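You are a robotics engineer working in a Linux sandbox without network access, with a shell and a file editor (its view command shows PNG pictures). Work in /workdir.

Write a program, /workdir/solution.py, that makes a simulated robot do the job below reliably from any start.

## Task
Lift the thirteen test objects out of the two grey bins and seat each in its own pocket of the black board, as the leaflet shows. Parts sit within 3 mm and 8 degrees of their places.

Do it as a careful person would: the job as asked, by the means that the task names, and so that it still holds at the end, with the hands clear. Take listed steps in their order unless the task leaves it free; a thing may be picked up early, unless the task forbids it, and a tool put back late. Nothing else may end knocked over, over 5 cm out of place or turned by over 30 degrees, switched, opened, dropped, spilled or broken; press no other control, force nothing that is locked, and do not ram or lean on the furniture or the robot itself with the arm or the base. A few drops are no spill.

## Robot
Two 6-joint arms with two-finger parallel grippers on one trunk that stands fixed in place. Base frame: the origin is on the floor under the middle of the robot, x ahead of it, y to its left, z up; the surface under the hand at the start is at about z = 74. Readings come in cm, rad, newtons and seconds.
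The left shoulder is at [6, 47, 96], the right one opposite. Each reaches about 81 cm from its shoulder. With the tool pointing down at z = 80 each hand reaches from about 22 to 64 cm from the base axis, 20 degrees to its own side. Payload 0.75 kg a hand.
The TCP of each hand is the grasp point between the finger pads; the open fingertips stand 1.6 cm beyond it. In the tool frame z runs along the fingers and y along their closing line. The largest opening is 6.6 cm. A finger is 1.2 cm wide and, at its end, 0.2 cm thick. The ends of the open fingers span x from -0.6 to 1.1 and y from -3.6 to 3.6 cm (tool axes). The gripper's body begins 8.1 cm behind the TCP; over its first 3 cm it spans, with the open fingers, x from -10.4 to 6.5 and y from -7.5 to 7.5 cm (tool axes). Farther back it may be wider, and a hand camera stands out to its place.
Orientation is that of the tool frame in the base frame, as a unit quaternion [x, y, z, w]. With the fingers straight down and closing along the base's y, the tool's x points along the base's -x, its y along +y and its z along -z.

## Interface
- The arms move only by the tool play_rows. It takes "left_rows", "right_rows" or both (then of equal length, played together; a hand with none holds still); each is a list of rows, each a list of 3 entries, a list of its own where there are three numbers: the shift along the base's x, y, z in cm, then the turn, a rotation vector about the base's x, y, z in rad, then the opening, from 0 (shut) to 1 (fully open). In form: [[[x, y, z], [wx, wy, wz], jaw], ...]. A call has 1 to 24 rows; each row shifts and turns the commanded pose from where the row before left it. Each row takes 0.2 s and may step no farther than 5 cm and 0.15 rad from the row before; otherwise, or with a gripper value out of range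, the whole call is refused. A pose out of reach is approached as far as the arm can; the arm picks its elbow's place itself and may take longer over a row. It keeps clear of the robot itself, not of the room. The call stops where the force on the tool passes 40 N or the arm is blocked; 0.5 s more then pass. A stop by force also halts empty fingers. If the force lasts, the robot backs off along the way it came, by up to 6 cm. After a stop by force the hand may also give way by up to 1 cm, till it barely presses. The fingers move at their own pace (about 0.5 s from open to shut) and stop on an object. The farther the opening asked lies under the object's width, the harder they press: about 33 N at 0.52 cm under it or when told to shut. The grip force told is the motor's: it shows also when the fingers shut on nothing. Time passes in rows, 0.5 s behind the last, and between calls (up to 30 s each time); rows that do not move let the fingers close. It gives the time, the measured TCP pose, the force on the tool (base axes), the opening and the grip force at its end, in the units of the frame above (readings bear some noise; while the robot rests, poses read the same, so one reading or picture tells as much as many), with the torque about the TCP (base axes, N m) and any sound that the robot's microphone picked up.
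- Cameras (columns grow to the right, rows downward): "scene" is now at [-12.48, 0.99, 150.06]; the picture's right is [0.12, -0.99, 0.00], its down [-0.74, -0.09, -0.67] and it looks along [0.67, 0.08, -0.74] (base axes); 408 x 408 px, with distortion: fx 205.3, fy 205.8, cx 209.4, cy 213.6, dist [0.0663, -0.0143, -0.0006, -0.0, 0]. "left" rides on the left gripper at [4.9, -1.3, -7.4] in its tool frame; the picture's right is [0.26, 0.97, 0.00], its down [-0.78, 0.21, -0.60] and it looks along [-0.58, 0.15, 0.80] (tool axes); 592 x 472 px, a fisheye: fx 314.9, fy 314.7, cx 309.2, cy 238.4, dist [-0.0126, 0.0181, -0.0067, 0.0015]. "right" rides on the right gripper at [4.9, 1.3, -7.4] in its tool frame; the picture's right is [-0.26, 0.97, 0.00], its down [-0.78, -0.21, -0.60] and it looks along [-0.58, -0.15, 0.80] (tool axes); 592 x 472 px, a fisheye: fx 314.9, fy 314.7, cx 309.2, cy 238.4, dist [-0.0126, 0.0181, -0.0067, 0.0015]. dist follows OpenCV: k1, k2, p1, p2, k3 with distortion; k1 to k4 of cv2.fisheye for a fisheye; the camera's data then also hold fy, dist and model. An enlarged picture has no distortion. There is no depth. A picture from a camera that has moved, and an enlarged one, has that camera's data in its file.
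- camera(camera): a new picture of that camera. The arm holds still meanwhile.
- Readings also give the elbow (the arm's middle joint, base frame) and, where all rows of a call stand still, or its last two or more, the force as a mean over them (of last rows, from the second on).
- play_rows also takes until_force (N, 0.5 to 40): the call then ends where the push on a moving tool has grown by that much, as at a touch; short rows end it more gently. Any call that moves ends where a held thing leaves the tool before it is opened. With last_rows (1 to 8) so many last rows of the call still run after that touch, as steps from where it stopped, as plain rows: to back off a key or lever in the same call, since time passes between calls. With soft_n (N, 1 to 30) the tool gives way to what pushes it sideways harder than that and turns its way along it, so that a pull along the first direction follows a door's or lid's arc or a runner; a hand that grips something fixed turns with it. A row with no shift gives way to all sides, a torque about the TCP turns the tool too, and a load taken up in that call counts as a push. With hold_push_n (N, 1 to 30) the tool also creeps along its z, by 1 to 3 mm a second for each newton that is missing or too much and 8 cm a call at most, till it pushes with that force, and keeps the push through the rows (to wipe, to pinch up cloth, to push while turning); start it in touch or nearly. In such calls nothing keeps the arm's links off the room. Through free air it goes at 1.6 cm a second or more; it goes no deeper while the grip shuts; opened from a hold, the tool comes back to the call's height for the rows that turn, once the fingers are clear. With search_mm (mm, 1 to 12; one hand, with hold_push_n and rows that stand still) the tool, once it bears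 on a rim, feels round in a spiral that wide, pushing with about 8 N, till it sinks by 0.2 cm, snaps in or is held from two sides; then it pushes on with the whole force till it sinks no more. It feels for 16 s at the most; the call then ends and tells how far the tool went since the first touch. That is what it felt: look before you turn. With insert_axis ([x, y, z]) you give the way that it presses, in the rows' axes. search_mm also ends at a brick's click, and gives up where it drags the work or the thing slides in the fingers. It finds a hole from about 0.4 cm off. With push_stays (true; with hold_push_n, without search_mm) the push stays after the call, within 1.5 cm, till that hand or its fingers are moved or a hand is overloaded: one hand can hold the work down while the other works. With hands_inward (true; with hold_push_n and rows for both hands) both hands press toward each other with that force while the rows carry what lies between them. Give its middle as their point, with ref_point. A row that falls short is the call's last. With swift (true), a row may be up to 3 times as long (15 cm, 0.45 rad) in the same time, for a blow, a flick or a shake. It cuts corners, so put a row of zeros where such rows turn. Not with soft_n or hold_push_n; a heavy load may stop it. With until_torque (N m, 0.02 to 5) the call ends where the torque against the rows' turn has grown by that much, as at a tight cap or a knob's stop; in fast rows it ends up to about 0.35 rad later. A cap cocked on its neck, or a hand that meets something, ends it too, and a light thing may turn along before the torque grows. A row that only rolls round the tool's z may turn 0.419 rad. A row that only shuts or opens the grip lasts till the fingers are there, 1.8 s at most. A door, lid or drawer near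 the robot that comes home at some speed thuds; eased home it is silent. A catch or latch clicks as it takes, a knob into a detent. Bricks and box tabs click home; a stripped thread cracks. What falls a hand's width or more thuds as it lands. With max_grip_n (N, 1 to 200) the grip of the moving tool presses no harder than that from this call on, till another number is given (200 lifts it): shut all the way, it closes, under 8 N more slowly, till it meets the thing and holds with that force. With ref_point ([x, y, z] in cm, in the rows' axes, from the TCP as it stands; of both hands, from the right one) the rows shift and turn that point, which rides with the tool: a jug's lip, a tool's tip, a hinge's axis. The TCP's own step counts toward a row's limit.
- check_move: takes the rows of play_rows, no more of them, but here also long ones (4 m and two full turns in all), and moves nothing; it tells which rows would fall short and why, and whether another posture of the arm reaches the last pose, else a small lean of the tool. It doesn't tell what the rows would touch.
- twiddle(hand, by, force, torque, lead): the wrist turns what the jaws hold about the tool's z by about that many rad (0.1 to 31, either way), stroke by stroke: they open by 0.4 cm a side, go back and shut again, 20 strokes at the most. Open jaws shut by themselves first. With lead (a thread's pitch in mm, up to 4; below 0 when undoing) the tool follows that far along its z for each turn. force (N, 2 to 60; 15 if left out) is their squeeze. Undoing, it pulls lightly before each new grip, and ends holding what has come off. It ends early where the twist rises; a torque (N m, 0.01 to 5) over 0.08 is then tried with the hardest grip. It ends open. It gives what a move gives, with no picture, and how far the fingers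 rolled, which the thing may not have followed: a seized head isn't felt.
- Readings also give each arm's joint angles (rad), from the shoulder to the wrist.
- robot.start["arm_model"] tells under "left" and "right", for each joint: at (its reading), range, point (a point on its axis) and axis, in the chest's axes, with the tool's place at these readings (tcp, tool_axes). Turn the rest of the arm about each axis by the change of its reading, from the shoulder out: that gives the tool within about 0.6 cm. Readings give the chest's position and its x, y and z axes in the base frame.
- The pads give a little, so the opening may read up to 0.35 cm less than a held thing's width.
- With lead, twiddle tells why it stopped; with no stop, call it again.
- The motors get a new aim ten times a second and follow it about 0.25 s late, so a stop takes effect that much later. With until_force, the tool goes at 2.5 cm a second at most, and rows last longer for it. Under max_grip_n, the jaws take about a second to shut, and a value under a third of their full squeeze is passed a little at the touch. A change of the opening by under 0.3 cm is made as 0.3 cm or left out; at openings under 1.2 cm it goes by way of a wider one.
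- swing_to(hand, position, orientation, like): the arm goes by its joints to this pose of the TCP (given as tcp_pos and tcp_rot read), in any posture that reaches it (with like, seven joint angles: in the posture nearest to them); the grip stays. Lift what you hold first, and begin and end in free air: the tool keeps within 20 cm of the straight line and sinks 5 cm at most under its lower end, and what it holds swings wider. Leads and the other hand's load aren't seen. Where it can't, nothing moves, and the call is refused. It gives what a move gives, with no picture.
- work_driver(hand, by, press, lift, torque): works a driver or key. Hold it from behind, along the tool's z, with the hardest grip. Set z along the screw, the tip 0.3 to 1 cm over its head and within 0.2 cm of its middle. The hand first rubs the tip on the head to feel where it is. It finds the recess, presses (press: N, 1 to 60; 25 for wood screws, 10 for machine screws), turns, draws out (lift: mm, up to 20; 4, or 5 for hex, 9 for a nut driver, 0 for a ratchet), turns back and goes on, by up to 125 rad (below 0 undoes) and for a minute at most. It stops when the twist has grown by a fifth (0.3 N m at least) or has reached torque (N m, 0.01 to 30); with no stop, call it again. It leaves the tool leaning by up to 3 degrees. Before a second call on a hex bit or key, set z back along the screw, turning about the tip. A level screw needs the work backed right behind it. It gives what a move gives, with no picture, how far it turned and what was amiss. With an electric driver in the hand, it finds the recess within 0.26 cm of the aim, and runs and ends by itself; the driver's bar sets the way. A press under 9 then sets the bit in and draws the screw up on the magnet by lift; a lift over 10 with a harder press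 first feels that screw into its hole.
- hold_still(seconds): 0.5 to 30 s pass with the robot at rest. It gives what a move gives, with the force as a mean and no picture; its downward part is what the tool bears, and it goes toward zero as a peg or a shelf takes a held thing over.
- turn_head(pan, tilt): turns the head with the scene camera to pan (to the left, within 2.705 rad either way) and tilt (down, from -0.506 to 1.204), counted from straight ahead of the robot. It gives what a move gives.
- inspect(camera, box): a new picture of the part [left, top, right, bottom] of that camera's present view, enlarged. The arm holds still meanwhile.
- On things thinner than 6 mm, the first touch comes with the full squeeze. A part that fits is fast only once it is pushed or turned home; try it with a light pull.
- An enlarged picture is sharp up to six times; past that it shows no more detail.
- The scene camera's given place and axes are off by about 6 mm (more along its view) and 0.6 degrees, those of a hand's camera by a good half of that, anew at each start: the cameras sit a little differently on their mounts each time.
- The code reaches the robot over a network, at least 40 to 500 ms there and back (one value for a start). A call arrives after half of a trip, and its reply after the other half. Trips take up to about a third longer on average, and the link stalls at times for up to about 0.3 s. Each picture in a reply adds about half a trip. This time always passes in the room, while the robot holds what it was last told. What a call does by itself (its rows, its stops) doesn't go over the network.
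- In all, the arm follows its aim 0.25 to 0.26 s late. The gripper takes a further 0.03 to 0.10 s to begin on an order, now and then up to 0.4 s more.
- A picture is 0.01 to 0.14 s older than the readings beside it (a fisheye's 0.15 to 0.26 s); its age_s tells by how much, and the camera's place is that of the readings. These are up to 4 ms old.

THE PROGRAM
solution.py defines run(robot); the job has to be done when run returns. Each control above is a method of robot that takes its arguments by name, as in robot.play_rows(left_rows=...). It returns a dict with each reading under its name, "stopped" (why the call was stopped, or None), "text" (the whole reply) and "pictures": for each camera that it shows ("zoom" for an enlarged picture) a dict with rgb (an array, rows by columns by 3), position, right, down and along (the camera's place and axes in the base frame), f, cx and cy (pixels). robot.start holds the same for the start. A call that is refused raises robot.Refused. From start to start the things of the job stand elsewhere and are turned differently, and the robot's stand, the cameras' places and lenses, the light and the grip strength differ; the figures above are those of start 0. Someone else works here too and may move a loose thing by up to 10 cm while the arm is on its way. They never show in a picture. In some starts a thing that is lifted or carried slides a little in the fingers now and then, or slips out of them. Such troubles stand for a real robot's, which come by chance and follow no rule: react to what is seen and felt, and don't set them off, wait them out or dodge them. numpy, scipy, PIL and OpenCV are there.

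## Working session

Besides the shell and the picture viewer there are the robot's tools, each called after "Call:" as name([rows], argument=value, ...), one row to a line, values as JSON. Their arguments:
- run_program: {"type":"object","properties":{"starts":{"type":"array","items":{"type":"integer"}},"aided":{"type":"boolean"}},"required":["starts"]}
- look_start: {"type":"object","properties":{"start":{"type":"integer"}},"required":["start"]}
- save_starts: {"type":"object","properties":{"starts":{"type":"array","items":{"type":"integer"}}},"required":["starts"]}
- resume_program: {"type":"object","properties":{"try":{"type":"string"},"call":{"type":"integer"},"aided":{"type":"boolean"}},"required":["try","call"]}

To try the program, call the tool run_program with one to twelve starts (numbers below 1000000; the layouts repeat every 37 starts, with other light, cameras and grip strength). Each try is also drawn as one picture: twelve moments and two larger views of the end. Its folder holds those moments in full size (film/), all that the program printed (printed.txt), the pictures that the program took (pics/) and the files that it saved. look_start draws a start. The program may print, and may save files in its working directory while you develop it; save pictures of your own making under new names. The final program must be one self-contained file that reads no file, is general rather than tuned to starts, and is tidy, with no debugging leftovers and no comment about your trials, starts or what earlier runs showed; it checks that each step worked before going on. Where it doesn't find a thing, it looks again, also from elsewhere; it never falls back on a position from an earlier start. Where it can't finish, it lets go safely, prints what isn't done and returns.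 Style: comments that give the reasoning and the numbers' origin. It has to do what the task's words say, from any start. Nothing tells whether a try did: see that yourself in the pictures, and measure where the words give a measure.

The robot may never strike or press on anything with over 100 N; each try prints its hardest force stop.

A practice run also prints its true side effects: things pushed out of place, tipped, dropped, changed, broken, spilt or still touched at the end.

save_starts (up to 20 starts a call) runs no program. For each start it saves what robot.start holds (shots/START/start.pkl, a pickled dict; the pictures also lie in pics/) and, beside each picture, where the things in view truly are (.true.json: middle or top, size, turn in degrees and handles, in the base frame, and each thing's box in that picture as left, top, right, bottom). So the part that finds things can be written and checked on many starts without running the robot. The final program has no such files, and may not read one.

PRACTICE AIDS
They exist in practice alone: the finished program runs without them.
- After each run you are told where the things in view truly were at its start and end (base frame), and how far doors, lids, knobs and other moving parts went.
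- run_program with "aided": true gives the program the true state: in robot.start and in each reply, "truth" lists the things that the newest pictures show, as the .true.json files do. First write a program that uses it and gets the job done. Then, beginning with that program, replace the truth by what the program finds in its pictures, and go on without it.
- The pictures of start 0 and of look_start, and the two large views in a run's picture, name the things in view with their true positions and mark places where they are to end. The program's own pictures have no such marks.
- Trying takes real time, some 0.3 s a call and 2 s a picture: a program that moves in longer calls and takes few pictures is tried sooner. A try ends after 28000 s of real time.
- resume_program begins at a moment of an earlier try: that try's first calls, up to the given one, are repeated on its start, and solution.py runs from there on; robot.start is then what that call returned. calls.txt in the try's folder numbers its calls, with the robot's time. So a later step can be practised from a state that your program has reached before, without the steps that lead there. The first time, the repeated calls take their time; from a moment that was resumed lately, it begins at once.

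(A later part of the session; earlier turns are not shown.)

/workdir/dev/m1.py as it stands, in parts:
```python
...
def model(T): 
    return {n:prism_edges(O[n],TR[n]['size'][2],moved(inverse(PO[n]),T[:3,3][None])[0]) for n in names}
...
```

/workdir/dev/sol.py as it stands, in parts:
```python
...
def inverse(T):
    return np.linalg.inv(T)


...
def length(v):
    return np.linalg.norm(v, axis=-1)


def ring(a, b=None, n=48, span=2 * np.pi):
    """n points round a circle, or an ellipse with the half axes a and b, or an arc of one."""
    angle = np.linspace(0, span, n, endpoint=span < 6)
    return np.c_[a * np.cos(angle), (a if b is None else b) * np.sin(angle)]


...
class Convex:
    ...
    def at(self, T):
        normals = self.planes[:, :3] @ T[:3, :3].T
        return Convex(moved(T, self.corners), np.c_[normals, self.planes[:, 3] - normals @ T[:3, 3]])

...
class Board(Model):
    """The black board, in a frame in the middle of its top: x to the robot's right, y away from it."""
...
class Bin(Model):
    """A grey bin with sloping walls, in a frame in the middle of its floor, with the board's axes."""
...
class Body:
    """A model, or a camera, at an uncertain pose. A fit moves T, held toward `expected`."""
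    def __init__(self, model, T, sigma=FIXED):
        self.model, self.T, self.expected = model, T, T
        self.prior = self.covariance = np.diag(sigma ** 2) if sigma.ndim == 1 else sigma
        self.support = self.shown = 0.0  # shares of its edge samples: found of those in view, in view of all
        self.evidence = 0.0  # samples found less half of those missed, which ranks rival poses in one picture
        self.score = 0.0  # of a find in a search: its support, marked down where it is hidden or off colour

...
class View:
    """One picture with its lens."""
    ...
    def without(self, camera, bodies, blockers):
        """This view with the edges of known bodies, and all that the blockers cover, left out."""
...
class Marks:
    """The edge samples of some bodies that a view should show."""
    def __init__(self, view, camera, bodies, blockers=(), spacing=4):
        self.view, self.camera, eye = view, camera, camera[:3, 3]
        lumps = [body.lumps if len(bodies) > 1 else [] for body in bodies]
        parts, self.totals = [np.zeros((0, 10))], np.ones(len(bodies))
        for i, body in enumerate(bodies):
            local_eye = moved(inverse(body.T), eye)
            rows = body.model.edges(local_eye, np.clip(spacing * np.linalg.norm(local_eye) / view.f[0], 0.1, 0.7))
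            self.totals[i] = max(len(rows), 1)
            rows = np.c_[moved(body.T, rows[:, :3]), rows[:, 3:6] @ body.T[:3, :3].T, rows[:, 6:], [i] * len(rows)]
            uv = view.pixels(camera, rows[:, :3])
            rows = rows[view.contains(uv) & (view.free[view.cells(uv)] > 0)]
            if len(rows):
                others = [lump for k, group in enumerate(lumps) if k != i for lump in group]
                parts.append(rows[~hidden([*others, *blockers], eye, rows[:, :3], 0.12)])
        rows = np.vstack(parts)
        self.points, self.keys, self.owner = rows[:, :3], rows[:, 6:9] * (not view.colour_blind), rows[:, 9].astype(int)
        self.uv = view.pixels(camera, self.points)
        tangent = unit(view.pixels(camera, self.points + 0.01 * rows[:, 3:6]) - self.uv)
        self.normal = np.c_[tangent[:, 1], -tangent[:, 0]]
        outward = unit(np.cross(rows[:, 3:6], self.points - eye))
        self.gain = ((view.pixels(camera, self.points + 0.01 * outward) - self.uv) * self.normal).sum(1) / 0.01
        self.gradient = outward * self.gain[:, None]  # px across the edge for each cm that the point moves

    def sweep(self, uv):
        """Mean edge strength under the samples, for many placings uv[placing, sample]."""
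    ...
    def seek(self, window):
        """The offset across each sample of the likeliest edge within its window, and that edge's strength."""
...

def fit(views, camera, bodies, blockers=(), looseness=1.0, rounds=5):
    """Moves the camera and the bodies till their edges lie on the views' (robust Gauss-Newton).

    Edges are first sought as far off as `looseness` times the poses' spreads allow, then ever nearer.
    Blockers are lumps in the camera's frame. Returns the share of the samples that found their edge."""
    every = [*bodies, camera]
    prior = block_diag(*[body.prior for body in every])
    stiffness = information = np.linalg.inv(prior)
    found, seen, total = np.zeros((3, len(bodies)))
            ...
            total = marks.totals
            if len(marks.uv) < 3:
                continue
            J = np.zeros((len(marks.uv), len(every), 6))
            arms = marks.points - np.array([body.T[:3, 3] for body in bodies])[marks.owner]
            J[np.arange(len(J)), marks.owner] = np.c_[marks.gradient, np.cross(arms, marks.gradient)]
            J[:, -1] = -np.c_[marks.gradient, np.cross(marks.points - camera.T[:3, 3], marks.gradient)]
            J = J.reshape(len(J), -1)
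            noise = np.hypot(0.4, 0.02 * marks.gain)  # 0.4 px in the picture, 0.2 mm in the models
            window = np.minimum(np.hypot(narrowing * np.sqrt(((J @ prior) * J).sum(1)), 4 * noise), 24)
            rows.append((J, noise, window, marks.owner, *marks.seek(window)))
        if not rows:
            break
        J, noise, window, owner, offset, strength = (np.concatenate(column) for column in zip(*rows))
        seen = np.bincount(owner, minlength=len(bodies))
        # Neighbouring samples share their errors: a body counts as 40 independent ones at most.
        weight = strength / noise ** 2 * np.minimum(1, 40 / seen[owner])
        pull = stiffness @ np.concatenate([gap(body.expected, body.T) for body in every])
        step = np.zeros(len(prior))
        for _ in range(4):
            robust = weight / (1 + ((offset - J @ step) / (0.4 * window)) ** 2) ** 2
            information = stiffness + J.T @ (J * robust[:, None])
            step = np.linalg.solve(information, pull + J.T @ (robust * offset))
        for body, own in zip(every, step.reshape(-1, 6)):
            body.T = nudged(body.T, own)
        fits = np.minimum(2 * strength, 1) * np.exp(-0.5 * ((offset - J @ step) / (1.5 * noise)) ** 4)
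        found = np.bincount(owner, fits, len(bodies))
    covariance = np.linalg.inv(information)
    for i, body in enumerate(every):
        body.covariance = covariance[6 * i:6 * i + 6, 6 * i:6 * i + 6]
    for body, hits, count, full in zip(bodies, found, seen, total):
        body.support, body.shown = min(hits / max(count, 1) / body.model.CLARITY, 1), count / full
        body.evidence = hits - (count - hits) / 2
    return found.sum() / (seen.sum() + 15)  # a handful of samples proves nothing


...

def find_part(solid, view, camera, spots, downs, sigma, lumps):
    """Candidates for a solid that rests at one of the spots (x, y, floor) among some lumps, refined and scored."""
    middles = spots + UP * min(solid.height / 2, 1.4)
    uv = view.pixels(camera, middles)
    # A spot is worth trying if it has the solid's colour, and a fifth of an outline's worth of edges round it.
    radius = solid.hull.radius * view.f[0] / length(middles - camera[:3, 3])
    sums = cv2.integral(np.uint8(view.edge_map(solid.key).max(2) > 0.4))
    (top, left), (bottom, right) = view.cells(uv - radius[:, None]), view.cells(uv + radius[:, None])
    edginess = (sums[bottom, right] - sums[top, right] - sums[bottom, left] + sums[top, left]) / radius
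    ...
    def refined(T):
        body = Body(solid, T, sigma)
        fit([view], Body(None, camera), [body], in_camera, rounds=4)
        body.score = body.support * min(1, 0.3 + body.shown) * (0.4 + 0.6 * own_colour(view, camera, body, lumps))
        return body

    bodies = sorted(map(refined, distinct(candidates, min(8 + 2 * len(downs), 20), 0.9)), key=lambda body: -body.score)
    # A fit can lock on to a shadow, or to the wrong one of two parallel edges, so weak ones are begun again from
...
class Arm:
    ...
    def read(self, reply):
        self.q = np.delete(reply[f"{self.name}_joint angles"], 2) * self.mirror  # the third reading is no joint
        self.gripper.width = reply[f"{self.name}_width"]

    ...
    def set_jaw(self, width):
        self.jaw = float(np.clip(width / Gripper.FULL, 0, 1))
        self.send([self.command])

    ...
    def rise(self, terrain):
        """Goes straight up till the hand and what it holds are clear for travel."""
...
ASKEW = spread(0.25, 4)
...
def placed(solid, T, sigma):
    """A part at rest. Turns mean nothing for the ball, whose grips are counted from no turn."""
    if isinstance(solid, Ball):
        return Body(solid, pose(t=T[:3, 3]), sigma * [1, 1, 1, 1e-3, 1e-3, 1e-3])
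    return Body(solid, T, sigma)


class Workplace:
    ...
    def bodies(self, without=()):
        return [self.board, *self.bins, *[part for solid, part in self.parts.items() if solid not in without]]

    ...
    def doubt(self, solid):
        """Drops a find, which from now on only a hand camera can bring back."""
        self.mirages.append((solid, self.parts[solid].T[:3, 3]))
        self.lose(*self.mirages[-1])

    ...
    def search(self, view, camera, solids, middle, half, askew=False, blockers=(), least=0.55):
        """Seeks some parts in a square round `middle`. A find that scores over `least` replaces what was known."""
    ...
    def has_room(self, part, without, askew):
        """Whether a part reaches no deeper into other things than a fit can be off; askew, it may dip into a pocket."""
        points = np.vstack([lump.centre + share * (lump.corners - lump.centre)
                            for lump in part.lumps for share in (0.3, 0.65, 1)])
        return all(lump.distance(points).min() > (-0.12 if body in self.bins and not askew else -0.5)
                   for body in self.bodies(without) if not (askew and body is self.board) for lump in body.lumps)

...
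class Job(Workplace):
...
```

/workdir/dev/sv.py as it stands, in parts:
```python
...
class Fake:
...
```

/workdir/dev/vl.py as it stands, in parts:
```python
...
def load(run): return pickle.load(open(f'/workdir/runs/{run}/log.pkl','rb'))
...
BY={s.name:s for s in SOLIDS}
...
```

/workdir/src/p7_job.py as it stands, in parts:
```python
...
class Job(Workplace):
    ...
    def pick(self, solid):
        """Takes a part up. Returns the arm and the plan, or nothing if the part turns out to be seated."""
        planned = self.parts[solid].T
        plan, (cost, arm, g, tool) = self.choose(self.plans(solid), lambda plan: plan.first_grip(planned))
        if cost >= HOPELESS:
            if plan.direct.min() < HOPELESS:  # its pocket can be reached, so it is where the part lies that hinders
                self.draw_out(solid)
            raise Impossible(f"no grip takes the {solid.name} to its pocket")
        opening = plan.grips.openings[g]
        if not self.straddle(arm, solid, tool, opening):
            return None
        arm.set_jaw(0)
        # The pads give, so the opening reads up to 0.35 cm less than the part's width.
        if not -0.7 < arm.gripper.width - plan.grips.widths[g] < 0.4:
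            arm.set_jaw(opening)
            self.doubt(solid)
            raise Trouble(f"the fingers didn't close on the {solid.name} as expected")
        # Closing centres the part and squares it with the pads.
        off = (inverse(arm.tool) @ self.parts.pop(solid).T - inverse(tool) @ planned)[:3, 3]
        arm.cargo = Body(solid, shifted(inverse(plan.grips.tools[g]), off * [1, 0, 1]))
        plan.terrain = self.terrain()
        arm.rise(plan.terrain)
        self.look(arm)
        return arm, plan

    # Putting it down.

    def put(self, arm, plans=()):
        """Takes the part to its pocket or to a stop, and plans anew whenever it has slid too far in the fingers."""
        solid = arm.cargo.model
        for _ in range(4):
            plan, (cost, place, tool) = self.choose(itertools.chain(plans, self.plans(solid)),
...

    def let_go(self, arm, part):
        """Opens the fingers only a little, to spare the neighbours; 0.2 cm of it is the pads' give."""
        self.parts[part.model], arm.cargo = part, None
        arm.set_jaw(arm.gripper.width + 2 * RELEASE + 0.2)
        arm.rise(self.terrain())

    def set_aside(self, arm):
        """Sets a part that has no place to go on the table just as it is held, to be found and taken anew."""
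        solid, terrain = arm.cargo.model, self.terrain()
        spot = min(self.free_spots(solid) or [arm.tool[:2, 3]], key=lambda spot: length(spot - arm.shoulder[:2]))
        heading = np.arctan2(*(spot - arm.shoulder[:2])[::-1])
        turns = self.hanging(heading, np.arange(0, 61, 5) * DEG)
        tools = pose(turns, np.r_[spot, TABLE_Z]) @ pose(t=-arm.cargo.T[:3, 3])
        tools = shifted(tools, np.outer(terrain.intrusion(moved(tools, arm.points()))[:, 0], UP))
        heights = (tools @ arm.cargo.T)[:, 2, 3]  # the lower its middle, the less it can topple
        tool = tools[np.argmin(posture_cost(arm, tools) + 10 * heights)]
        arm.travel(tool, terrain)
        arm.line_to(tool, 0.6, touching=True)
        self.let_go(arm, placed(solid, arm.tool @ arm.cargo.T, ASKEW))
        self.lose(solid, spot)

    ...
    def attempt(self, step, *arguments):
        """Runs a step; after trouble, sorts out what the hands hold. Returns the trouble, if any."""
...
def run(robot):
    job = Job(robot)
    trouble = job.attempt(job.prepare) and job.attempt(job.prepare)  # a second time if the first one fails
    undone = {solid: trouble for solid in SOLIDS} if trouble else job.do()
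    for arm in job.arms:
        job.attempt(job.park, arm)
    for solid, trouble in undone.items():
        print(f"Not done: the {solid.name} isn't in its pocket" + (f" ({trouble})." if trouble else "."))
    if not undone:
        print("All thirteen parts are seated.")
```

```bash
cd /workdir && sed -n '768,800p' runs/037_start31/log.txt | cut -c1-230; ls runs/037_start31/ | grep -c look; ls runs/037_start31/ | tail -5
```

```text
[ 683 3724.2] search 445 0.9s for steel cylinder (False,)  [('steel cy', [61.6, 15.2, 75.0], -0.0)] 12
[ 683 3724.2] TROUBLE the rubber slab can't be found
[ 683 3724.2] PICK steel cylinder cost 1000.0 w 2.0 left at [63.6  15.19 74.97] lean -75 q [-0.39  1.23  0.88 -0.49  2.22 -0.43] spare -26.7
[ 683 3724.2] PICK steel cylinder cost 123.2 w 2.0 left at [60.74 15.14 76.06] lean -25 q [-0.62  1.01  1.    0.39  0.77  2.33] spare 3.8
[ 683 3724.2] PICK steel cylinder cost 19.7 w 2.0 left at [60.51 15.13 76.34] lean 15 q [-0.59  1.1   0.76  0.19  1.03 -0.63] spare 1.7
[ 685 3752.3]   move l by [ 35.65 -39.99 -17.65] err [-0.11 -0.07 -0.04 -0.06 -0.64  0.22] dq [ -4 -11  26  10 -22 -15] F [-16.7, 12.6, 1.0] w 3.51
[ 686 3752.3]   look 446 l jump [ 0.03 -0.04 -0.   -0.13 -0.04 -0.02]  | boa98 bin54 ova86 bal0 hex87 hal90 sma100 ste98 | 0.3s
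[ 686 3752.3] search 447 0.3s for wooden ball ()  [('wooden b', [66.0, 20.0, 76.5], 1.0)] 12
[ 687 3756.7]   move l by [ 1.18  0.17 -3.13] err [-0.2  -0.42 -0.03 -0.34 -0.92 -0.14] dq [ -9 -13  31   9 -32 -15] F [-14.3, 10.9, 2.6] w 3.51
[ 688 3756.7]   look 448 l jump [ 0.03  0.07 -0.02 -0.05 -0.09  0.01]  | boa92 bin39 bal99 hex89 hal94 ste35 | 0.2s
[ 688 3756.7] search 449 5.9s for steel cylinder ()  [] 12
[ 689 3766.4]   move l by [ 0.16  0.34 -3.61] err [-0.01 -0.46  0.16 -0.87 -1.22 -0.23] dq [ -6 -15  30   4 -40 -11] F [2.9, -2.6, 4.7] w 3.51
[ 690 3766.4]   look 450 l jump [-0.03 -0.02  0.02  0.02  0.02 -0.05]  | bin45 bal99 ste43 | 0.2s
[ 690 3766.4] search 451 7.4s for steel cylinder ()  [] 12
[ 691 3777.0]   move l by [ 0.03  0.47 -1.18] err [-0.18 -0.27 -0.03 -0.51 -0.51 -0.15] dq [ -5 -12  28   1 -27  -7] F [-10.4, 5.8, 5.8] w 3.51
[ 692 3779.0]   move l by [0.18 0.27 0.03] err [-0.19 -0.26 -0.1  -0.44 -0.42 -0.13] dq [ -5 -10  26   1 -25  -7] F [0.1, -1.5, 5.9] w 3.51
[ 693 3780.2]   jaw l 0.00 -> 1.62 grip 33.4
[ 694 3782.2]   !! play_rows stopped in row 6 (left hand): the force on the tool passed its limit at 40 N (the readings are from after the stop); the commanded pose is now the measured one {}
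[ 694 3782.2] TROUBLE the left arm stopped in row 6 (left hand): the force on the tool passed its limit at 40 N (the readings are from after the stop); the commanded pose is now the measured one
[ 694 3782.2]   move l by [0.02 0.03 5.92] err [ 0.03 -0.01 -5.85  0.08 -0.28 -0.22] dq [  -1   85   33   16 -119  -25] F [16.5, -11.1, -0.1] w 1.62
[ 695 3785.1]  dest [48.04  5.18 77.33] tilt 0 cost 1000.0 left at [48.05  3.88 78.46] lean -75 q [-0.99  1.23  0.83  0.75  2.17  0.68] spare -18.2
[ 695 3785.1]  dest [48.04  5.18 77.33] tilt 0 cost 1000.0 left at [48.05  3.88 78.46] lean -75 q [-0.99  1.23  0.83  0.75  2.17  0.68] spare -18.2
[ 695 3785.1]  dest [36.1  0.  75. ] tilt 90 cost 12.0 left at [35.81  1.09 76.3 ] lean 15 q [-0.98  0.78  1.43 -0.11  0.66  0.46] spare 10.3
[ 696 3807.4]   !! play_rows stopped in row 7 (left hand): the force on the tool passed its limit at 59 N (the readings are from after the stop); the commanded pose is now the measured one {}
[ 696 3807.4] TROUBLE the left arm stopped in row 7 (left hand): the force on the tool passed its limit at 59 N (the readings are from after the stop); the commanded pose is now the measured one
[ 696 3807.4]   move l by [0.03 0.05 8.92] err [-0.13 -0.15 -8.74  0.96  0.25 -0.36] dq [  -7  126   48   29 -157  -40] F [10.1, -7.6, -1.3] w 1.46
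[ 697 3810.2]  dest [48.04  5.18 77.33] tilt 0 cost 1000.0 left at [48.05  3.88 78.46] lean -75 q [-0.99  1.23  0.83  0.75  2.17  0.68] spare -18.2
[ 697 3810.2]  dest [48.04  5.18 77.33] tilt 0 cost 1000.0 left at [48.05  3.88 78.46] lean -75 q [-0.99  1.23  0.83  0.75  2.17  0.68] spare -18.2
[ 697 3810.2]  dest [36.1  0.  75. ] tilt 90 cost 12.0 left at [35.81  1.09 76.3 ] lean 15 q [-0.98  0.78  1.43 -0.11  0.66  0.46] spare 10.3
[ 698 3831.2]   !! play_rows stopped in row 7 (left hand): the force on the tool passed its limit at 59 N (the readings are from after the stop); the commanded pose is now the measured one {}
[ 698 3831.2] TROUBLE the left arm stopped in row 7 (left hand): the force on the tool passed its limit at 59 N (the readings are from after the stop); the commanded pose is now the measured one
[ 698 3831.2]   move l by [0.03 0.05 8.73] err [-0.1  -0.13 -8.64  0.77  0.1  -0.36] dq [  -6  119   57   27 -163  -42] F [23.8, -16.2, -0.7] w 1.4
[ 699 3834.0]  dest [48.04  5.18 77.33] tilt 0 cost 1000.0 left at [48.05  3.88 78.46] lean -75 q [-0.99  1.23  0.83  0.75  2.17  0.68] spare -18.2
451
look450.jpg
look451.jpg
pics
printed.txt
solution.py
```

```bash
cd /workdir && awk '$2>=225 && $2<=262' runs/037_start31/log.txt | grep -v 'search.*\[\] ' | cut -c1-200 | head -40
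```

```text
[ 225  877.3]   move l by [ 28.36 -25.56 -13.64] err [-0.03 -0.01 -0.05  0.16 -0.09 -0.03] dq [-2 -1  3  4 -2 -3] F [-13.1, 5.6, -0.4] w 6.59
[ 226  877.3]   look 111 l jump [ 0.02  0.02  0.13 -0.07 -0.15 -0.13]  | bin49 ova88 t-s66 hex85 hal93 ste77 | 0.2s
[ 226  877.3] search 112 19.9s for rubber slab () True [('rubber s', [43.0, 18.9, 76.7], 0.17)] 13
[ 226  877.3] PICK rubber slab cost 1000.0 w 1.4 right at [44.66 17.86 76.74] lean -57 q [0.78 1.23 0.89 1.32 1.71 1.49] spare -23.3
[ 226  877.3] PICK rubber slab cost 1000.0 w 1.4 right at [44.66 17.86 76.74] lean -57 q [0.78 1.23 0.89 1.32 1.71 1.49] spare -23.3
[ 226  877.3] PICK rubber slab cost 1000.0 w 1.4 right at [44.66 17.86 76.74] lean -57 q [0.78 1.23 0.89 1.32 1.71 1.49] spare -23.3
[ 226  877.3] TROUBLE no grip takes the rubber slab to its pocket
[ 227  904.8]   move l by [-11.64  -8.65   1.33] err [-0.01 -0.09  0.02 -0.37 -0.15  0.26] dq [ 0 -2  3 -4 -7 -3] F [12.3, -9.2, -1.7] w 6.59
[ 228  904.8]   look 113 l jump [-0.06  0.03  0.    0.    0.19  0.03]  | boa83 bin55 ova98 t-s91 bal98 hal93 ste100 sma90 | 0.2s
[ 230  920.8]   move l by [-16.79  34.33  12.28] err [ 0.04  0.01  0.12  0.14 -0.26 -0.11] dq [-1 -3 -2  1  0  1] F [8.0, 2.0, 1.6] w 6.59
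[ 247  962.2]   move l by [ 16.82 -34.27 -12.41] err [-0.08 -0.   -0.07  0.07 -0.   -0.22] dq [-2 -1  3  1 -2  2] F [-6.9, 6.4, 0.6] w 6.59
[ 248  962.2]   look 130 l jump [ 0.05  0.01  0.02  0.02 -0.13  0.08]  | boa84 bin54 ova98 t-s92 bal95 hal93 ste99 sma89 | 0.2s
[ 250  999.8]   move l by [-16.79  34.26  12.36] err [ 0.01 -0.05  0.07 -0.03 -0.59 -0.13] dq [ 2 -8  2 -5 -4  5] F [7.7, 3.8, 1.2] w 6.59
[ 252 1008.6]   move r by [ 26.92  44.55 -12.65] err [-0.03 -0.09 -0.13 -0.2   0.08 -0.24] dq [ 0  0  4 -3 -1  5] F [-16.6, -14.5, -2.4] w 6.59
[ 253 1008.6]   look 133 r jump [-0.02  0.01 -0.01 -0.03  0.07  0.  ]  | boa82 bin70 bin81 spo14 cub96 sma81 | 0.2s
[ 255 1047.8]   move r by [-26.92 -44.46  12.72] err [ 0.11  0.09  0.07  0.05 -0.25  0.17] dq [ 4  0 -2  2 -1  1] F [6.1, -2.1, 1.1] w 6.59
[ 257 1055.3]   move l by [ 28.46 -25.52 -13.7 ] err [-0.05  0.07 -0.14  0.09  0.3  -0.12] dq [ 1  3  0 -1  3  3] F [-6.4, 2.9, 1.4] w 6.59
[ 258 1055.3]   look 136 l jump [ 0.03  0.04  0.1  -0.11 -0.15 -0.14]  | bin50 ova90 t-s62 hex85 hal91 ste72 | 0.2s
[ 260 1093.1]   move l by [-28.44  25.49  13.74] err [ 0.03  0.11 -0.01 -0.04 -0.09 -0.35] dq [ 6  1  0 -2 -2 13] F [6.9, 2.1, 0.9] w 6.59
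[ 262 1100.0]   move r by [ 27.97  14.07 -13.48] err [-0.06 -0.08 -0.04  0.07  0.15 -0.12] dq [-2  0  2  2  1 -1] F [-13.0, -1.8, -0.4] w 6.59
```

```bash
cd /workdir && python - <<'PY'
import cv2,numpy as np,glob
fs=[f'runs/037_start31/look{n:03d}.jpg' for n in (446,448,450)]
fs+=[f for f in sorted(glob.glob('runs/037_start31/look*.jpg')) if 133<=int(f[-7:-4])<=141][-3:]
ims=[cv2.resize(cv2.imread(f),(520,415)) for f in fs]
for im,f in zip(ims,fs): cv2.putText(im,f[-11:],(4,16),0,.6,(0,0,255),2)
cv2.imwrite('dev/a.png',np.vstack([np.hstack(ims[:3]),np.hstack(ims[3:])]))
PY
awk '$2>=262 && $2<=275' runs/037_start31/log.txt | grep -v 'search.*\[\] ' | cut -c1-170 | grep -v ' move ' | head -24
```

```text
[ 263 1100.0]   look 139 r jump [-0.09  0.   -0.07 -0.03  0.04 -0.12]  | bin37 spo100 tri77 cub85 bar89 cro80 | 0.2s
[ 263 1100.0] search 141 26.8s for rubber slab () True [('rubber s', [53.0, -30.9, 76.7], 0.13)] 13
[ 263 1100.0] PICK steel cylinder cost 0.0 w 2.0 left at [57.69 35.27 78.81] lean 5 q [-0.21  0.77  1.32 -0.06  0.96  0.92] spare 9.0
[ 268 1144.9]   look 142 l jump [ 0.03 -0.05 -0.1  -0.39  0.08 -0.23]  | bin64 ova91 t-s77 hex97 hal91 ste74 | 0.2s
[ 270 1148.6]   look 143 l jump [-0.06  0.02 -0.04  0.11  0.14 -0.03]  | bin66 ova94 t-s75 hex99 hal91 ste78 | 0.3s
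[ 272 1152.2]   look 144 l jump [-0.04 -0.01 -0.03 -0.05 -0.01  0.08]  | bin65 ova99 t-s67 hal92 ste91 | 0.2s
[ 274 1156.7]   jaw l 0.00 -> 1.89 grip 33.1
```

View /workdir/dev/a.png

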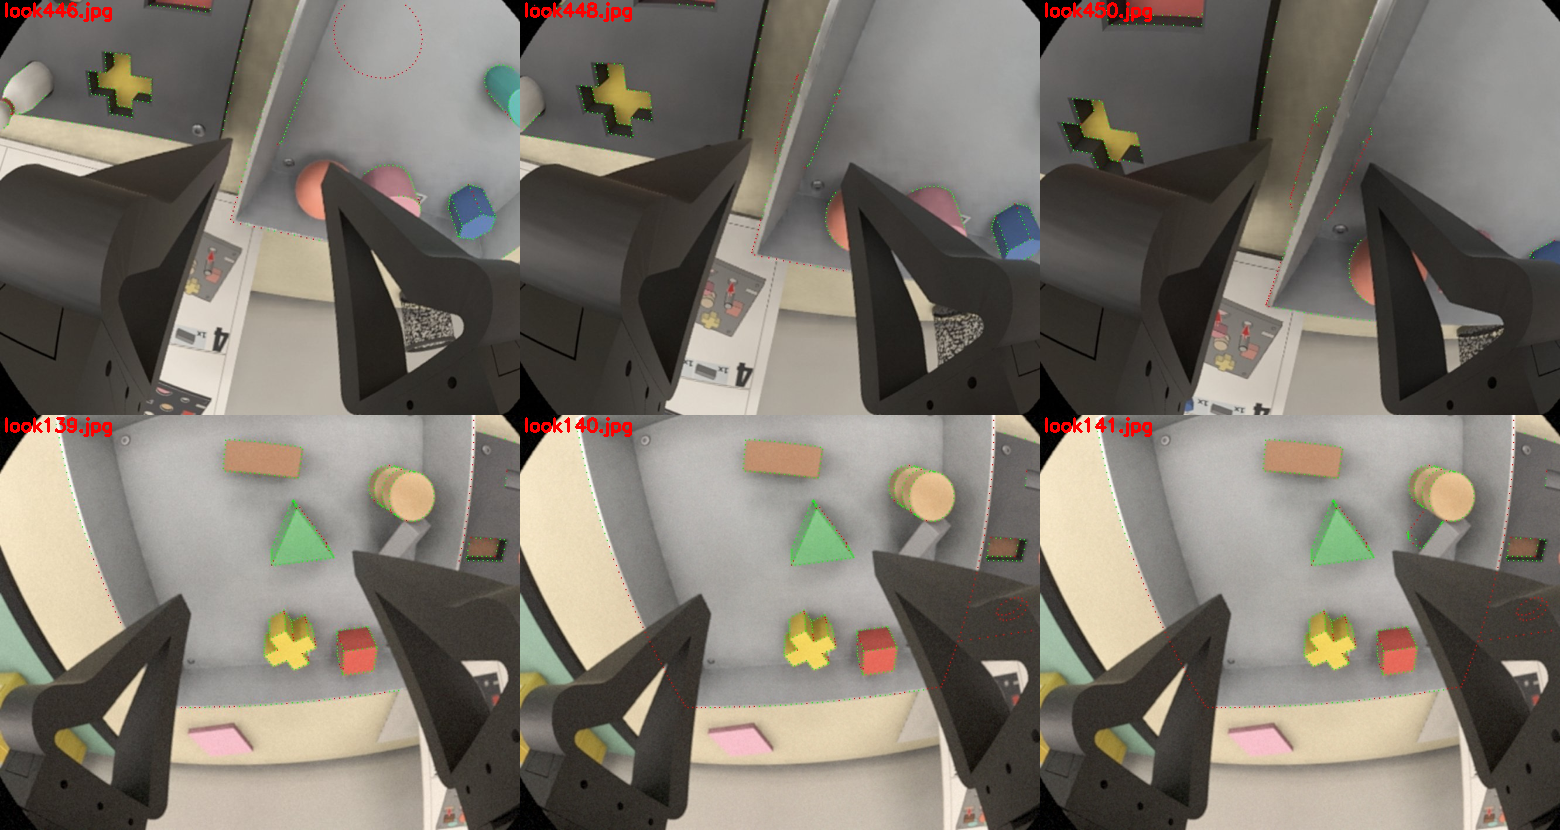

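```bash
cd /workdir; grep -n -A14 '"search")' dev/hooks.py | cut -c1-330; python - <<'PY'
import pickle,glob,collections
for f in sorted(glob.glob('/workdir/runs/0[23][789123]*/data.pkl')):
    if f[14:17] not in('028','029','031','032','033','037'): continue
    d=pickle.load(open(f,'rb')); s=[x for x in d if x.get('kind')=='search']
    print(f[14:-9],len(s),end='; ')
print(s[0].keys() if s else None, [x for x in d if x.get('truth')][-1]['truth'].get('steel cylinder'))
PY
```

```text
80:@_wrap(Workplace, "search")
81-def _(orig, self, view, camera, solids, *a, **k):
82-    if not solids: return orig(self, view, camera, solids, *a, **k)
83-    had = dict(self.parts); t0 = time.time(); _D.n += 1
84-    _D.data.append(dict(kind="search", n=_D.n, pic=dict(_D.pic, rgb=cv2.imencode(".png", _D.pic["rgb"])[1]), camera=camera, solids=[s.name for s in solids], args=a, white=view.white, state=_state(self), truth=_D.truth))
85-    r = orig(self, view, camera, solids, *a, **k)
86-    _log(f"search {_D.n} {time.time() - t0:.1f}s for", len(solids) > 1 and len(solids) or solids[0].name, a[2:], k.get("askew", ""), [(s.name[:8], b.T[:3, 3].round(1).tolist(), float(round(b.T[2, 2], 2))) for s, b in self.parts.items() if had.get(s) is not b][:1 if len(solids) > 1 else 9], len(self.parts))
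87-    cv2.imwrite(f"look{_D.n:03d}.jpg", _overlay(view, [(camera, self.bodies(), [])])[:, :, ::-1]); return r
88-def _desc(arm, T):
89-    q, sp = arm.joints_for(T); return f"{arm.name} at {T[:3, 3]} lean {np.degrees(np.arcsin(-T[2, 0])):.0f} q {q} spare {sp:.1f}"
90-@_wrap(Plan, "first_grip")
91-def _(orig, self, place):
92-    r = orig(self, place); _log(f"PICK {self.grips.solid.name} cost {r[0]:.1f} w {self.grips.widths[r[2]]} {_desc(r[1], r[3])}"); return r
93-@_wrap(Plan, "destination")
94-def _(orig, self, arm, *a, **k):
028_start1012 17; 028_start1013 15; 028_start1014 15; 029_start1015 22; 029_start1016 32; 029_start1017 20; 029_start306 58; 031_start1015 102; 031_start1017 19; 031_start1018 57; 031_start1039 149; 032_start1019 39; 032_start1020 41; 032_start1021 149; 033_start1020 15; 033_start1021 24; 033_start1022 12; 037_start1016 34; 037_start29 48; 037_start31 327; 037_start36 48; dict_keys(['kind', 'n', 'pic', 'camera', 'solids', 'args', 'white', 'state', 'truth']) {'name': 'steel cylinder', 'centre': [48.0, 10.5, 77.0], 'size': [2.0, 2.0, 4.8], 'yaw': 14.0, 'tilt': 0, 'foot_top_z': [74.6, 79.4]}
```

```bash
cd /workdir/dev && cat > gs.py <<'PY'
"""Grey searches of the drop probes: candidates with truth."""
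from sv import *
import sol
GREY=('rubber slab','steel cylinder','small skittle')
def records(r):
    data=pickle.load(open(f'/workdir/runs/{r}/data.pkl','rb')); look=None
    for d in data:
        if d.get('kind')=='look': look=d
        if d.get('kind')=='search' and len(d['solids'])==1 and d['solids'][0] in GREY: yield d,look
_j=None
def setup(d,look):
    global _j
    j=_j=_j or Job(Fake('036_start36')); st=d['state']; j.board=Body(Board(),st['board']); j.bins=[Body(Bin(),T) for T in st['bins']]
    j.seated=j.board.model.filled; j.seated|={BY[n] for n in st['seated']}; j.mirages=[]
    j.parts={BY[n]:Body(BY[n],T,P) for n,(T,P) in st['parts'].items()}
    p=dict(d['pic']); p['rgb']=cv2.imdecode(p['rgb'],1); view=View(p); view.white=d['white']; bl=[]
    if view.fisheye is not None:
        arm=j.arms[look['arm']=='right']; arm.gripper.width=look['width']; bl=[l.at(look['after']) for l in arm.gripper.lumps]
    return j,view,bl
if __name__=='__main__':
    half=int(sys.argv[1]); orig=sol.find_part; out=[]; todo=[]
    for r in sorted(os.listdir('/workdir/runs')):
        if r[:3] not in('028','029','031','032','033','037'): continue
        log=open(f'/workdir/runs/{r}/log.txt').read(); seen=set()
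        for d,look in records(r):
            line=[l for l in log.split('\n') if f"search {d['n']} " in l][0]; askew='True' in line; found="[('" in line
            name=d['solids'][0]; tr=d['truth'].get(name); mid=d['args'][0]
            inview=tr is not None and np.abs(np.array(tr['centre'][:2])-mid[:2]).max()<12
            key=(name,askew,d['pic'].get('model'),tuple(np.rint(mid[:2]/4)),tr and tuple(np.rint(tr['centre'])))
            if (found or inview) and key not in seen: seen.add(key); todo.append((r,d,look,askew))
    print(len(todo),sum(t[3] for t in todo),flush=True)
    for r,d,look,askew in todo[half::2]:
        j,view,bl=setup(d,look); s=BY[d['solids'][0]]; j.last_seen={s:d['args'][0]}; got=[]
        def fp(*a):
            got.extend(orig(*a)); return []
        sol.find_part=fp; j.search(view,d['camera'],[s],d['args'][0],d['args'][1],askew,bl)
        out.append((r,d['n'],askew,[(b.T,b.score,b.support,b.shown) for b in got if b.score>0.4 and j.has_room(b,{s},askew)]))
        pickle.dump(out,open(f'gs{half}.pkl','wb'))
PY
(OMP_NUM_THREADS=1 python gs.py 0 & OMP_NUM_THREADS=1 python gs.py 1; wait)
```

```text
156 28
156 28
Still running in the background as job /tmp/bash_jobs.1000/d06a484846e9 (pid 11037).
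```

```bash
cd /workdir && python - <<'PY'
p='src/p7_job.py'; s=open(p).read()
def rep(a,b):
    global s
    assert s.count(a)==1,a
    s=s.replace(a,b)
rep('''        off = (inverse(arm.tool) @ self.parts.pop(solid).T - inverse(tool) @ planned)[:3, 3]
''','''        part = self.parts.pop(solid)
        off = (inverse(arm.tool) @ part.T - inverse(tool) @ planned)[:3, 3]
''')
rep('''        arm.rise(plan.terrain)
        self.look(arm)
        return arm, plan
''','''        try:
            arm.rise(plan.terrain)
        except Blocked:  # what doesn't come up is no loose part, and isn't to be forced
            self.parts[solid], arm.cargo = part, None
            self.doubt(solid)
            arm.set_jaw(opening)
            raise
        self.look(arm)
        return arm, plan
''')
rep('''    def let_go(self, arm, part):
        """Opens the fingers only a little, to spare the neighbours; 0.2 cm of it is the pads' give."""
''','''    def let_go(self, arm, part=None):
        """Opens the fingers only a little, to spare the neighbours; 0.2 cm of it is the pads' give."""
        part = part or placed(arm.cargo.model, arm.tool @ arm.cargo.T, ASKEW)
''')
rep('''        self.let_go(arm, placed(solid, arm.tool @ arm.cargo.T, ASKEW))
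''','''        self.let_go(arm)
''')
rep('''    for arm in job.arms:
        job.attempt(job.park, arm)
''','''    for arm in job.arms:
        if arm.cargo:  # it couldn't even be set aside, so it is caught where it is
            job.attempt(job.let_go, arm)
        job.attempt(job.park, arm)
''')
open(p,'w').write(s)
PY
grep -n "let_go" dev/hooks.py | cut -c1-120; awk '$2>=36 && $2<=84' runs/037_start36/log.txt | grep -E "look|TROUBLE|PICK rub|rubber s'" | cut -c1-175 | sed 's/jump \[[^]]*\]//' | tail -16
```

```text
[  39   86.9]   look 11 l   | boa67 bin54 ova65 t-s76 ste66 | 0.2s
[  43  104.1] TROUBLE no grip takes the small skittle to its pocket
[  46  117.9]   look 15 l   | boa81 bin42 ova72 t-s74 ste73 | 0.2s
[  46  117.9] PICK rubber slab cost 0.0 w 1.4 right at [ 56.89 -28.31  77.69] lean -0 q [ 0.39  0.89  1.13 -0.06  1.1  -0.42] spare 6.0
[  51  142.4]   look 17 r   | bin35 spo38 bar86 tri96 cro89 rub32 | 0.4s
[  51  142.4] TROUBLE the rubber slab isn't where it was
[  53  157.1]   look 19 r   | bin47 spo100 cub75 bar80 tri66 cro92 | 0.2s
[  73  212.2]   look 36 r   | bin43 spo98 cub84 bar81 tri67 cro94 | 0.4s
[  73  212.2] search 37 20.4s for rubber slab () False [('rubber s', [56.7, -28.6, 75.8], 1.0)] 13
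[  73  212.2] PICK rubber slab cost 0.0 w 1.4 right at [ 56.93 -28.41  77.7 ] lean -0 q [ 0.39  0.88  1.14 -0.09  1.09 -0.41] spare 6.2
[  75  227.5]   look 38 r   | bin35 spo84 bar92 tri95 cro91 rub54 | 0.3s
[  77  243.5]   look 40 r   | spo79 bar98 cro87 rub77 | 0.2s
[  79  246.3]   look 41 r   | spo81 bar97 tri98 cro78 rub79 | 0.2s
[  83  254.7] TROUBLE a part slipped out of the right hand
```

```bash
cd /workdir/dev && cat > gs2.py <<'PY'
from gs import *
res=[x for h in(0,1) for x in pickle.load(open(f'gs{h}.pkl','rb'))]; by={}
for r,n,askew,c in res: by.setdefault(r,{})[n]=(askew,c)
rows=[]
def feats(view,cam,s,T,lumps):
    m=Marks(view,cam,[Body(s,T)],lumps)
    if len(m.uv)<5: return 0,0,0
    noise=np.hypot(0.4,0.02*m.gain); off,st=m.seek(4*noise); f=np.minimum(2*st,1)*np.exp(-0.5*(off/(1.5*noise))**4)
    w=(m.normal@ring(1,n=13,span=np.pi)[:-1].T)**4
    worst=((f@w)/(w.sum(0)+1)).min()
    w2=np.maximum(m.normal@ring(1,n=12).T,0)**2; worst2=((f@w2)/(w2.sum(0)+1)).min()
    return worst,worst2,len(m.uv)
for r in by:
    for d,look in records(r):
        if d['n'] not in by[r]: continue
        askew,c=by[r][d['n']]; j,view,bl=setup(d,look); s=BY[d['solids'][0]]; cam=d['camera']; known=j.bodies({s})
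        rest=view.without(cam,known,bl); lumps=[*bl,*[l for b in known[1:] for l in b.lumps]]
        tr=d['truth'].get(s.name); kept=[]
        for T,score,sup,shown in sorted(c,key=lambda x:-x[1]):
            if any(length(T[:3,3]-k[:3,3])<0.7 for k in kept): continue
            kept.append(T); dist=length(T[:3,3]-tr['centre']) if tr else 99
            rows.append(dict(r=r,n=d['n'],name=s.name,askew=askew,hand=view.fisheye is not None,T=T,score=score,sup=sup,shown=shown,dist=dist,tilt=tr and tr['tilt'],rank=len(kept),f=feats(rest,cam,s,T,lumps and [l.at(inverse(cam)) for l in lumps])))
pickle.dump(rows,open('gs_rows.pkl','wb'))
PY
python gs2.py; cat > gs3.py <<'PY'
import pickle,numpy as np
rows=pickle.load(open('gs_rows.pkl','rb'))
for name in('steel cylinder','rubber slab','small skittle'):
  for askew in(False,True):
    R=[x for x in rows if x['name']==name and x['askew']==askew]; b=0.6+0.15*askew
    t=[x for x in R if x['dist']<0.7 and x['score']>0.5]; seen=set(); f=[]
    for x in R:
        if x['dist']>2 and x['score']>b and (x['r'],x['n']) not in seen: seen.add((x['r'],x['n'])); f.append(x)
    fmt=lambda L:' '.join(f"{'h' if x['hand'] else 's'}{x['score']*100:.0f}/{x['f'][0]*100:.0f}/{x['f'][1]*100:.0f}" for x in L)
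    print(name,askew,'TRUE',len(t),fmt(sorted(t,key=lambda x:x['f'][0])[:14])); print('    FALSE',len(f),fmt(sorted(f,key=lambda x:-x['f'][0])[:24]))
PY
python gs3.py
```

```text
steel cylinder False TRUE 14 h58/19/7 h51/21/9 h59/35/33 h77/39/14 h81/40/38 h69/45/14 h80/46/30 h80/48/32 h82/52/37 h89/53/43 s84/62/31 h100/65/46 h75/72/58 h99/81/78
    FALSE 15 h83/41/33 h60/36/7 h80/34/10 h61/24/0 s74/23/18 s88/22/13 h61/19/22 s72/18/3 s60/16/18 s83/12/13 h66/11/17 s61/10/0 h63/10/15 h88/9/2 s64/3/10
steel cylinder True TRUE 1 h75/25/2
    FALSE 3 h100/64/0 h80/32/8 h77/0/5
rubber slab False TRUE 15 h51/22/12 h51/43/19 h58/45/39 h61/56/27 h80/60/14 h67/61/31 s71/64/17 h74/67/54 h87/70/60 h90/71/58 h83/73/67 h87/74/72 h95/82/72 h94/85/52
    FALSE 5 h82/54/4 h75/51/0 h64/29/6 h62/15/3 h72/7/0
rubber slab True TRUE 4 h70/1/2 h63/13/2 h72/18/25 h64/30/19
    FALSE 6 h78/67/12 h83/62/15 s76/48/43 h79/31/0 h75/27/0 h75/24/0
small skittle False TRUE 16 h60/34/17 h70/34/23 h73/37/12 h62/39/19 h73/41/33 h73/44/48 s81/46/9 h85/54/34 h97/62/34 h91/62/39 h98/67/36 h96/69/48 h100/75/53 h87/75/63
    FALSE 4 h64/54/30 s68/40/34 s63/37/9 h62/28/13
small skittle True TRUE 5 h62/32/25 h100/69/67 h100/70/58 h100/74/70 h100/78/71
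    FALSE 2 h78/44/36 h77/28/26
```

```bash
cd /workdir && python - <<'PY'
p='src/p3_vision.py'; s=open(p).read()
def rep(a,b):
    global s
    assert s.count(a)==1,a
    s=s.replace(a,b)
rep('''        self.gradient = outward * self.gain[:, None]  # px across the edge for each cm that the point moves
''','''        self.gradient = outward * self.gain[:, None]  # px across the edge for each cm that the point moves
        self.noise = np.hypot(0.4, 0.02 * self.gain)  # 0.4 px in the picture, 0.2 mm in the models
''')
rep('''            noise = np.hypot(0.4, 0.02 * marks.gain)  # 0.4 px in the picture, 0.2 mm in the models
            window = np.minimum(np.hypot(narrowing * np.sqrt(((J @ prior) * J).sum(1)), 4 * noise), 24)
            rows.append((J, noise, window, marks.owner, *marks.seek(window)))
''','''            window = np.minimum(np.hypot(narrowing * np.sqrt(((J @ prior) * J).sum(1)), 4 * marks.noise), 24)
            rows.append((J, marks.noise, window, marks.owner, *marks.seek(window)))
''')
rep('''        fits = np.minimum(2 * strength, 1) * np.exp(-0.5 * ((offset - J @ step) / (1.5 * noise)) ** 4)
        found = np.bincount(owner, fits, len(bodies))
''','''        found = np.bincount(owner, agreement(offset - J @ step, strength, noise), len(bodies))
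''')
rep('''def fit(views, camera''','''def agreement(offset, strength, noise):
    """1 for each sample that has a clear edge within its noise, falling to 0 for one that has none."""
    return np.minimum(2 * strength, 1) * np.exp(-0.5 * (offset / (1.5 * noise)) ** 4)


def fit(views, camera''')
rep('''def find_part(solid''','''def all_round(view, camera, body, blockers):
    """1 if edges are found in every direction, at least 0.4 of them; a bin's corner or wall gives only one."""
    marks = Marks(view, camera, [body], blockers)
    if len(marks.uv) < 3:
        return 0.0
    facing = (marks.normal @ ring(1, n=13, span=np.pi).T) ** 4
    found = agreement(*marks.seek(4 * marks.noise), marks.noise) @ facing / (facing.sum(0) + 1)
    return min(1, found.min() / 0.4)


def find_part(solid''')
rep('''        return body

    bodies = sorted(''','''        body.score *= 1 if solid.coloured else all_round(view, camera, body, in_camera)
        return body

    bodies = sorted(''')
rep("marked down where it is hidden or off colour","marked down where it is hidden or unlike the part")
open(p,'w').write(s)
PY
./build.sh; awk 'length>120' dev/sol.py; cd dev && (OMP_NUM_THREADS=1 python sv.py 0 > sv0d.txt & OMP_NUM_THREADS=1 python sv.py 1 > sv1d.txt; wait); cat sv0d.txt sv1d.txt | wc -l; cat sv0d.txt sv1d.txt | sort | awk 'NF>2' | cut -c1-150
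```

```text
Still running in the background as job /tmp/bash_jobs.1000/be85de144fd4 (pid 11131).
```

```bash
cat /tmp/bash_jobs.1000/be85de144fd4/stdout /tmp/bash_jobs.1000/be85de144fd4/stderr; cd /workdir
```

```text
96
017_start38 13s  skittle 0.68/0.11;
017_start39 12s  slab 0.92/0.49; cylinder 0.66/0.35;
017_start41 10s  slab 0.92/0.46;
018_start42 14s  skittle 0.68/0.23;
018_start45 13s  cylinder 0.75/0.55;
019_start38 14s  skittle 0.63/0.20;
020_start14 19s  skittle 0.67/0.12; slab 0.23/0.42 WRONG None;
022_start20 13s  slab 0.83/0.45; cylinder 0.68/0.24;
023_start111 13s  slab 0.15/0.41 WRONG None;
023_start24 9s  slab 0.83/0.52;
023_start25 14s  slab 0.35/0.27 WRONG None;
023_start26 12s  slab 0.91/0.52;
024_start1003 16s  slab 0.26/0.58 WRONG None;
024_start1006 17s  skittle 0.63/0.19;
024_start1007 14s  cylinder 0.71/0.47;
027_start148 16s  slab 0.14/0.25 WRONG None;
027_start149 17s  skittle 0.64/0.22;
028_start1013 17s  slab 0.46/0.42 WRONG None;
029_start1017 20s  cylinder 0.72/0.49;
032_start1019 15s  cylinder 0.67/0.26;
034_start1025 10s  slab 0.88/0.46;
034_start1037 13s  skittle 0.69/0.14;
036_start29 13s  slab 0.41/0.36 WRONG None;
036_start34 11s  slab 0.81/0.49;
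036_start35 12s  slab 0.16/0.37 WRONG None;
037_start29 10s  slab 0.90/0.51;
```

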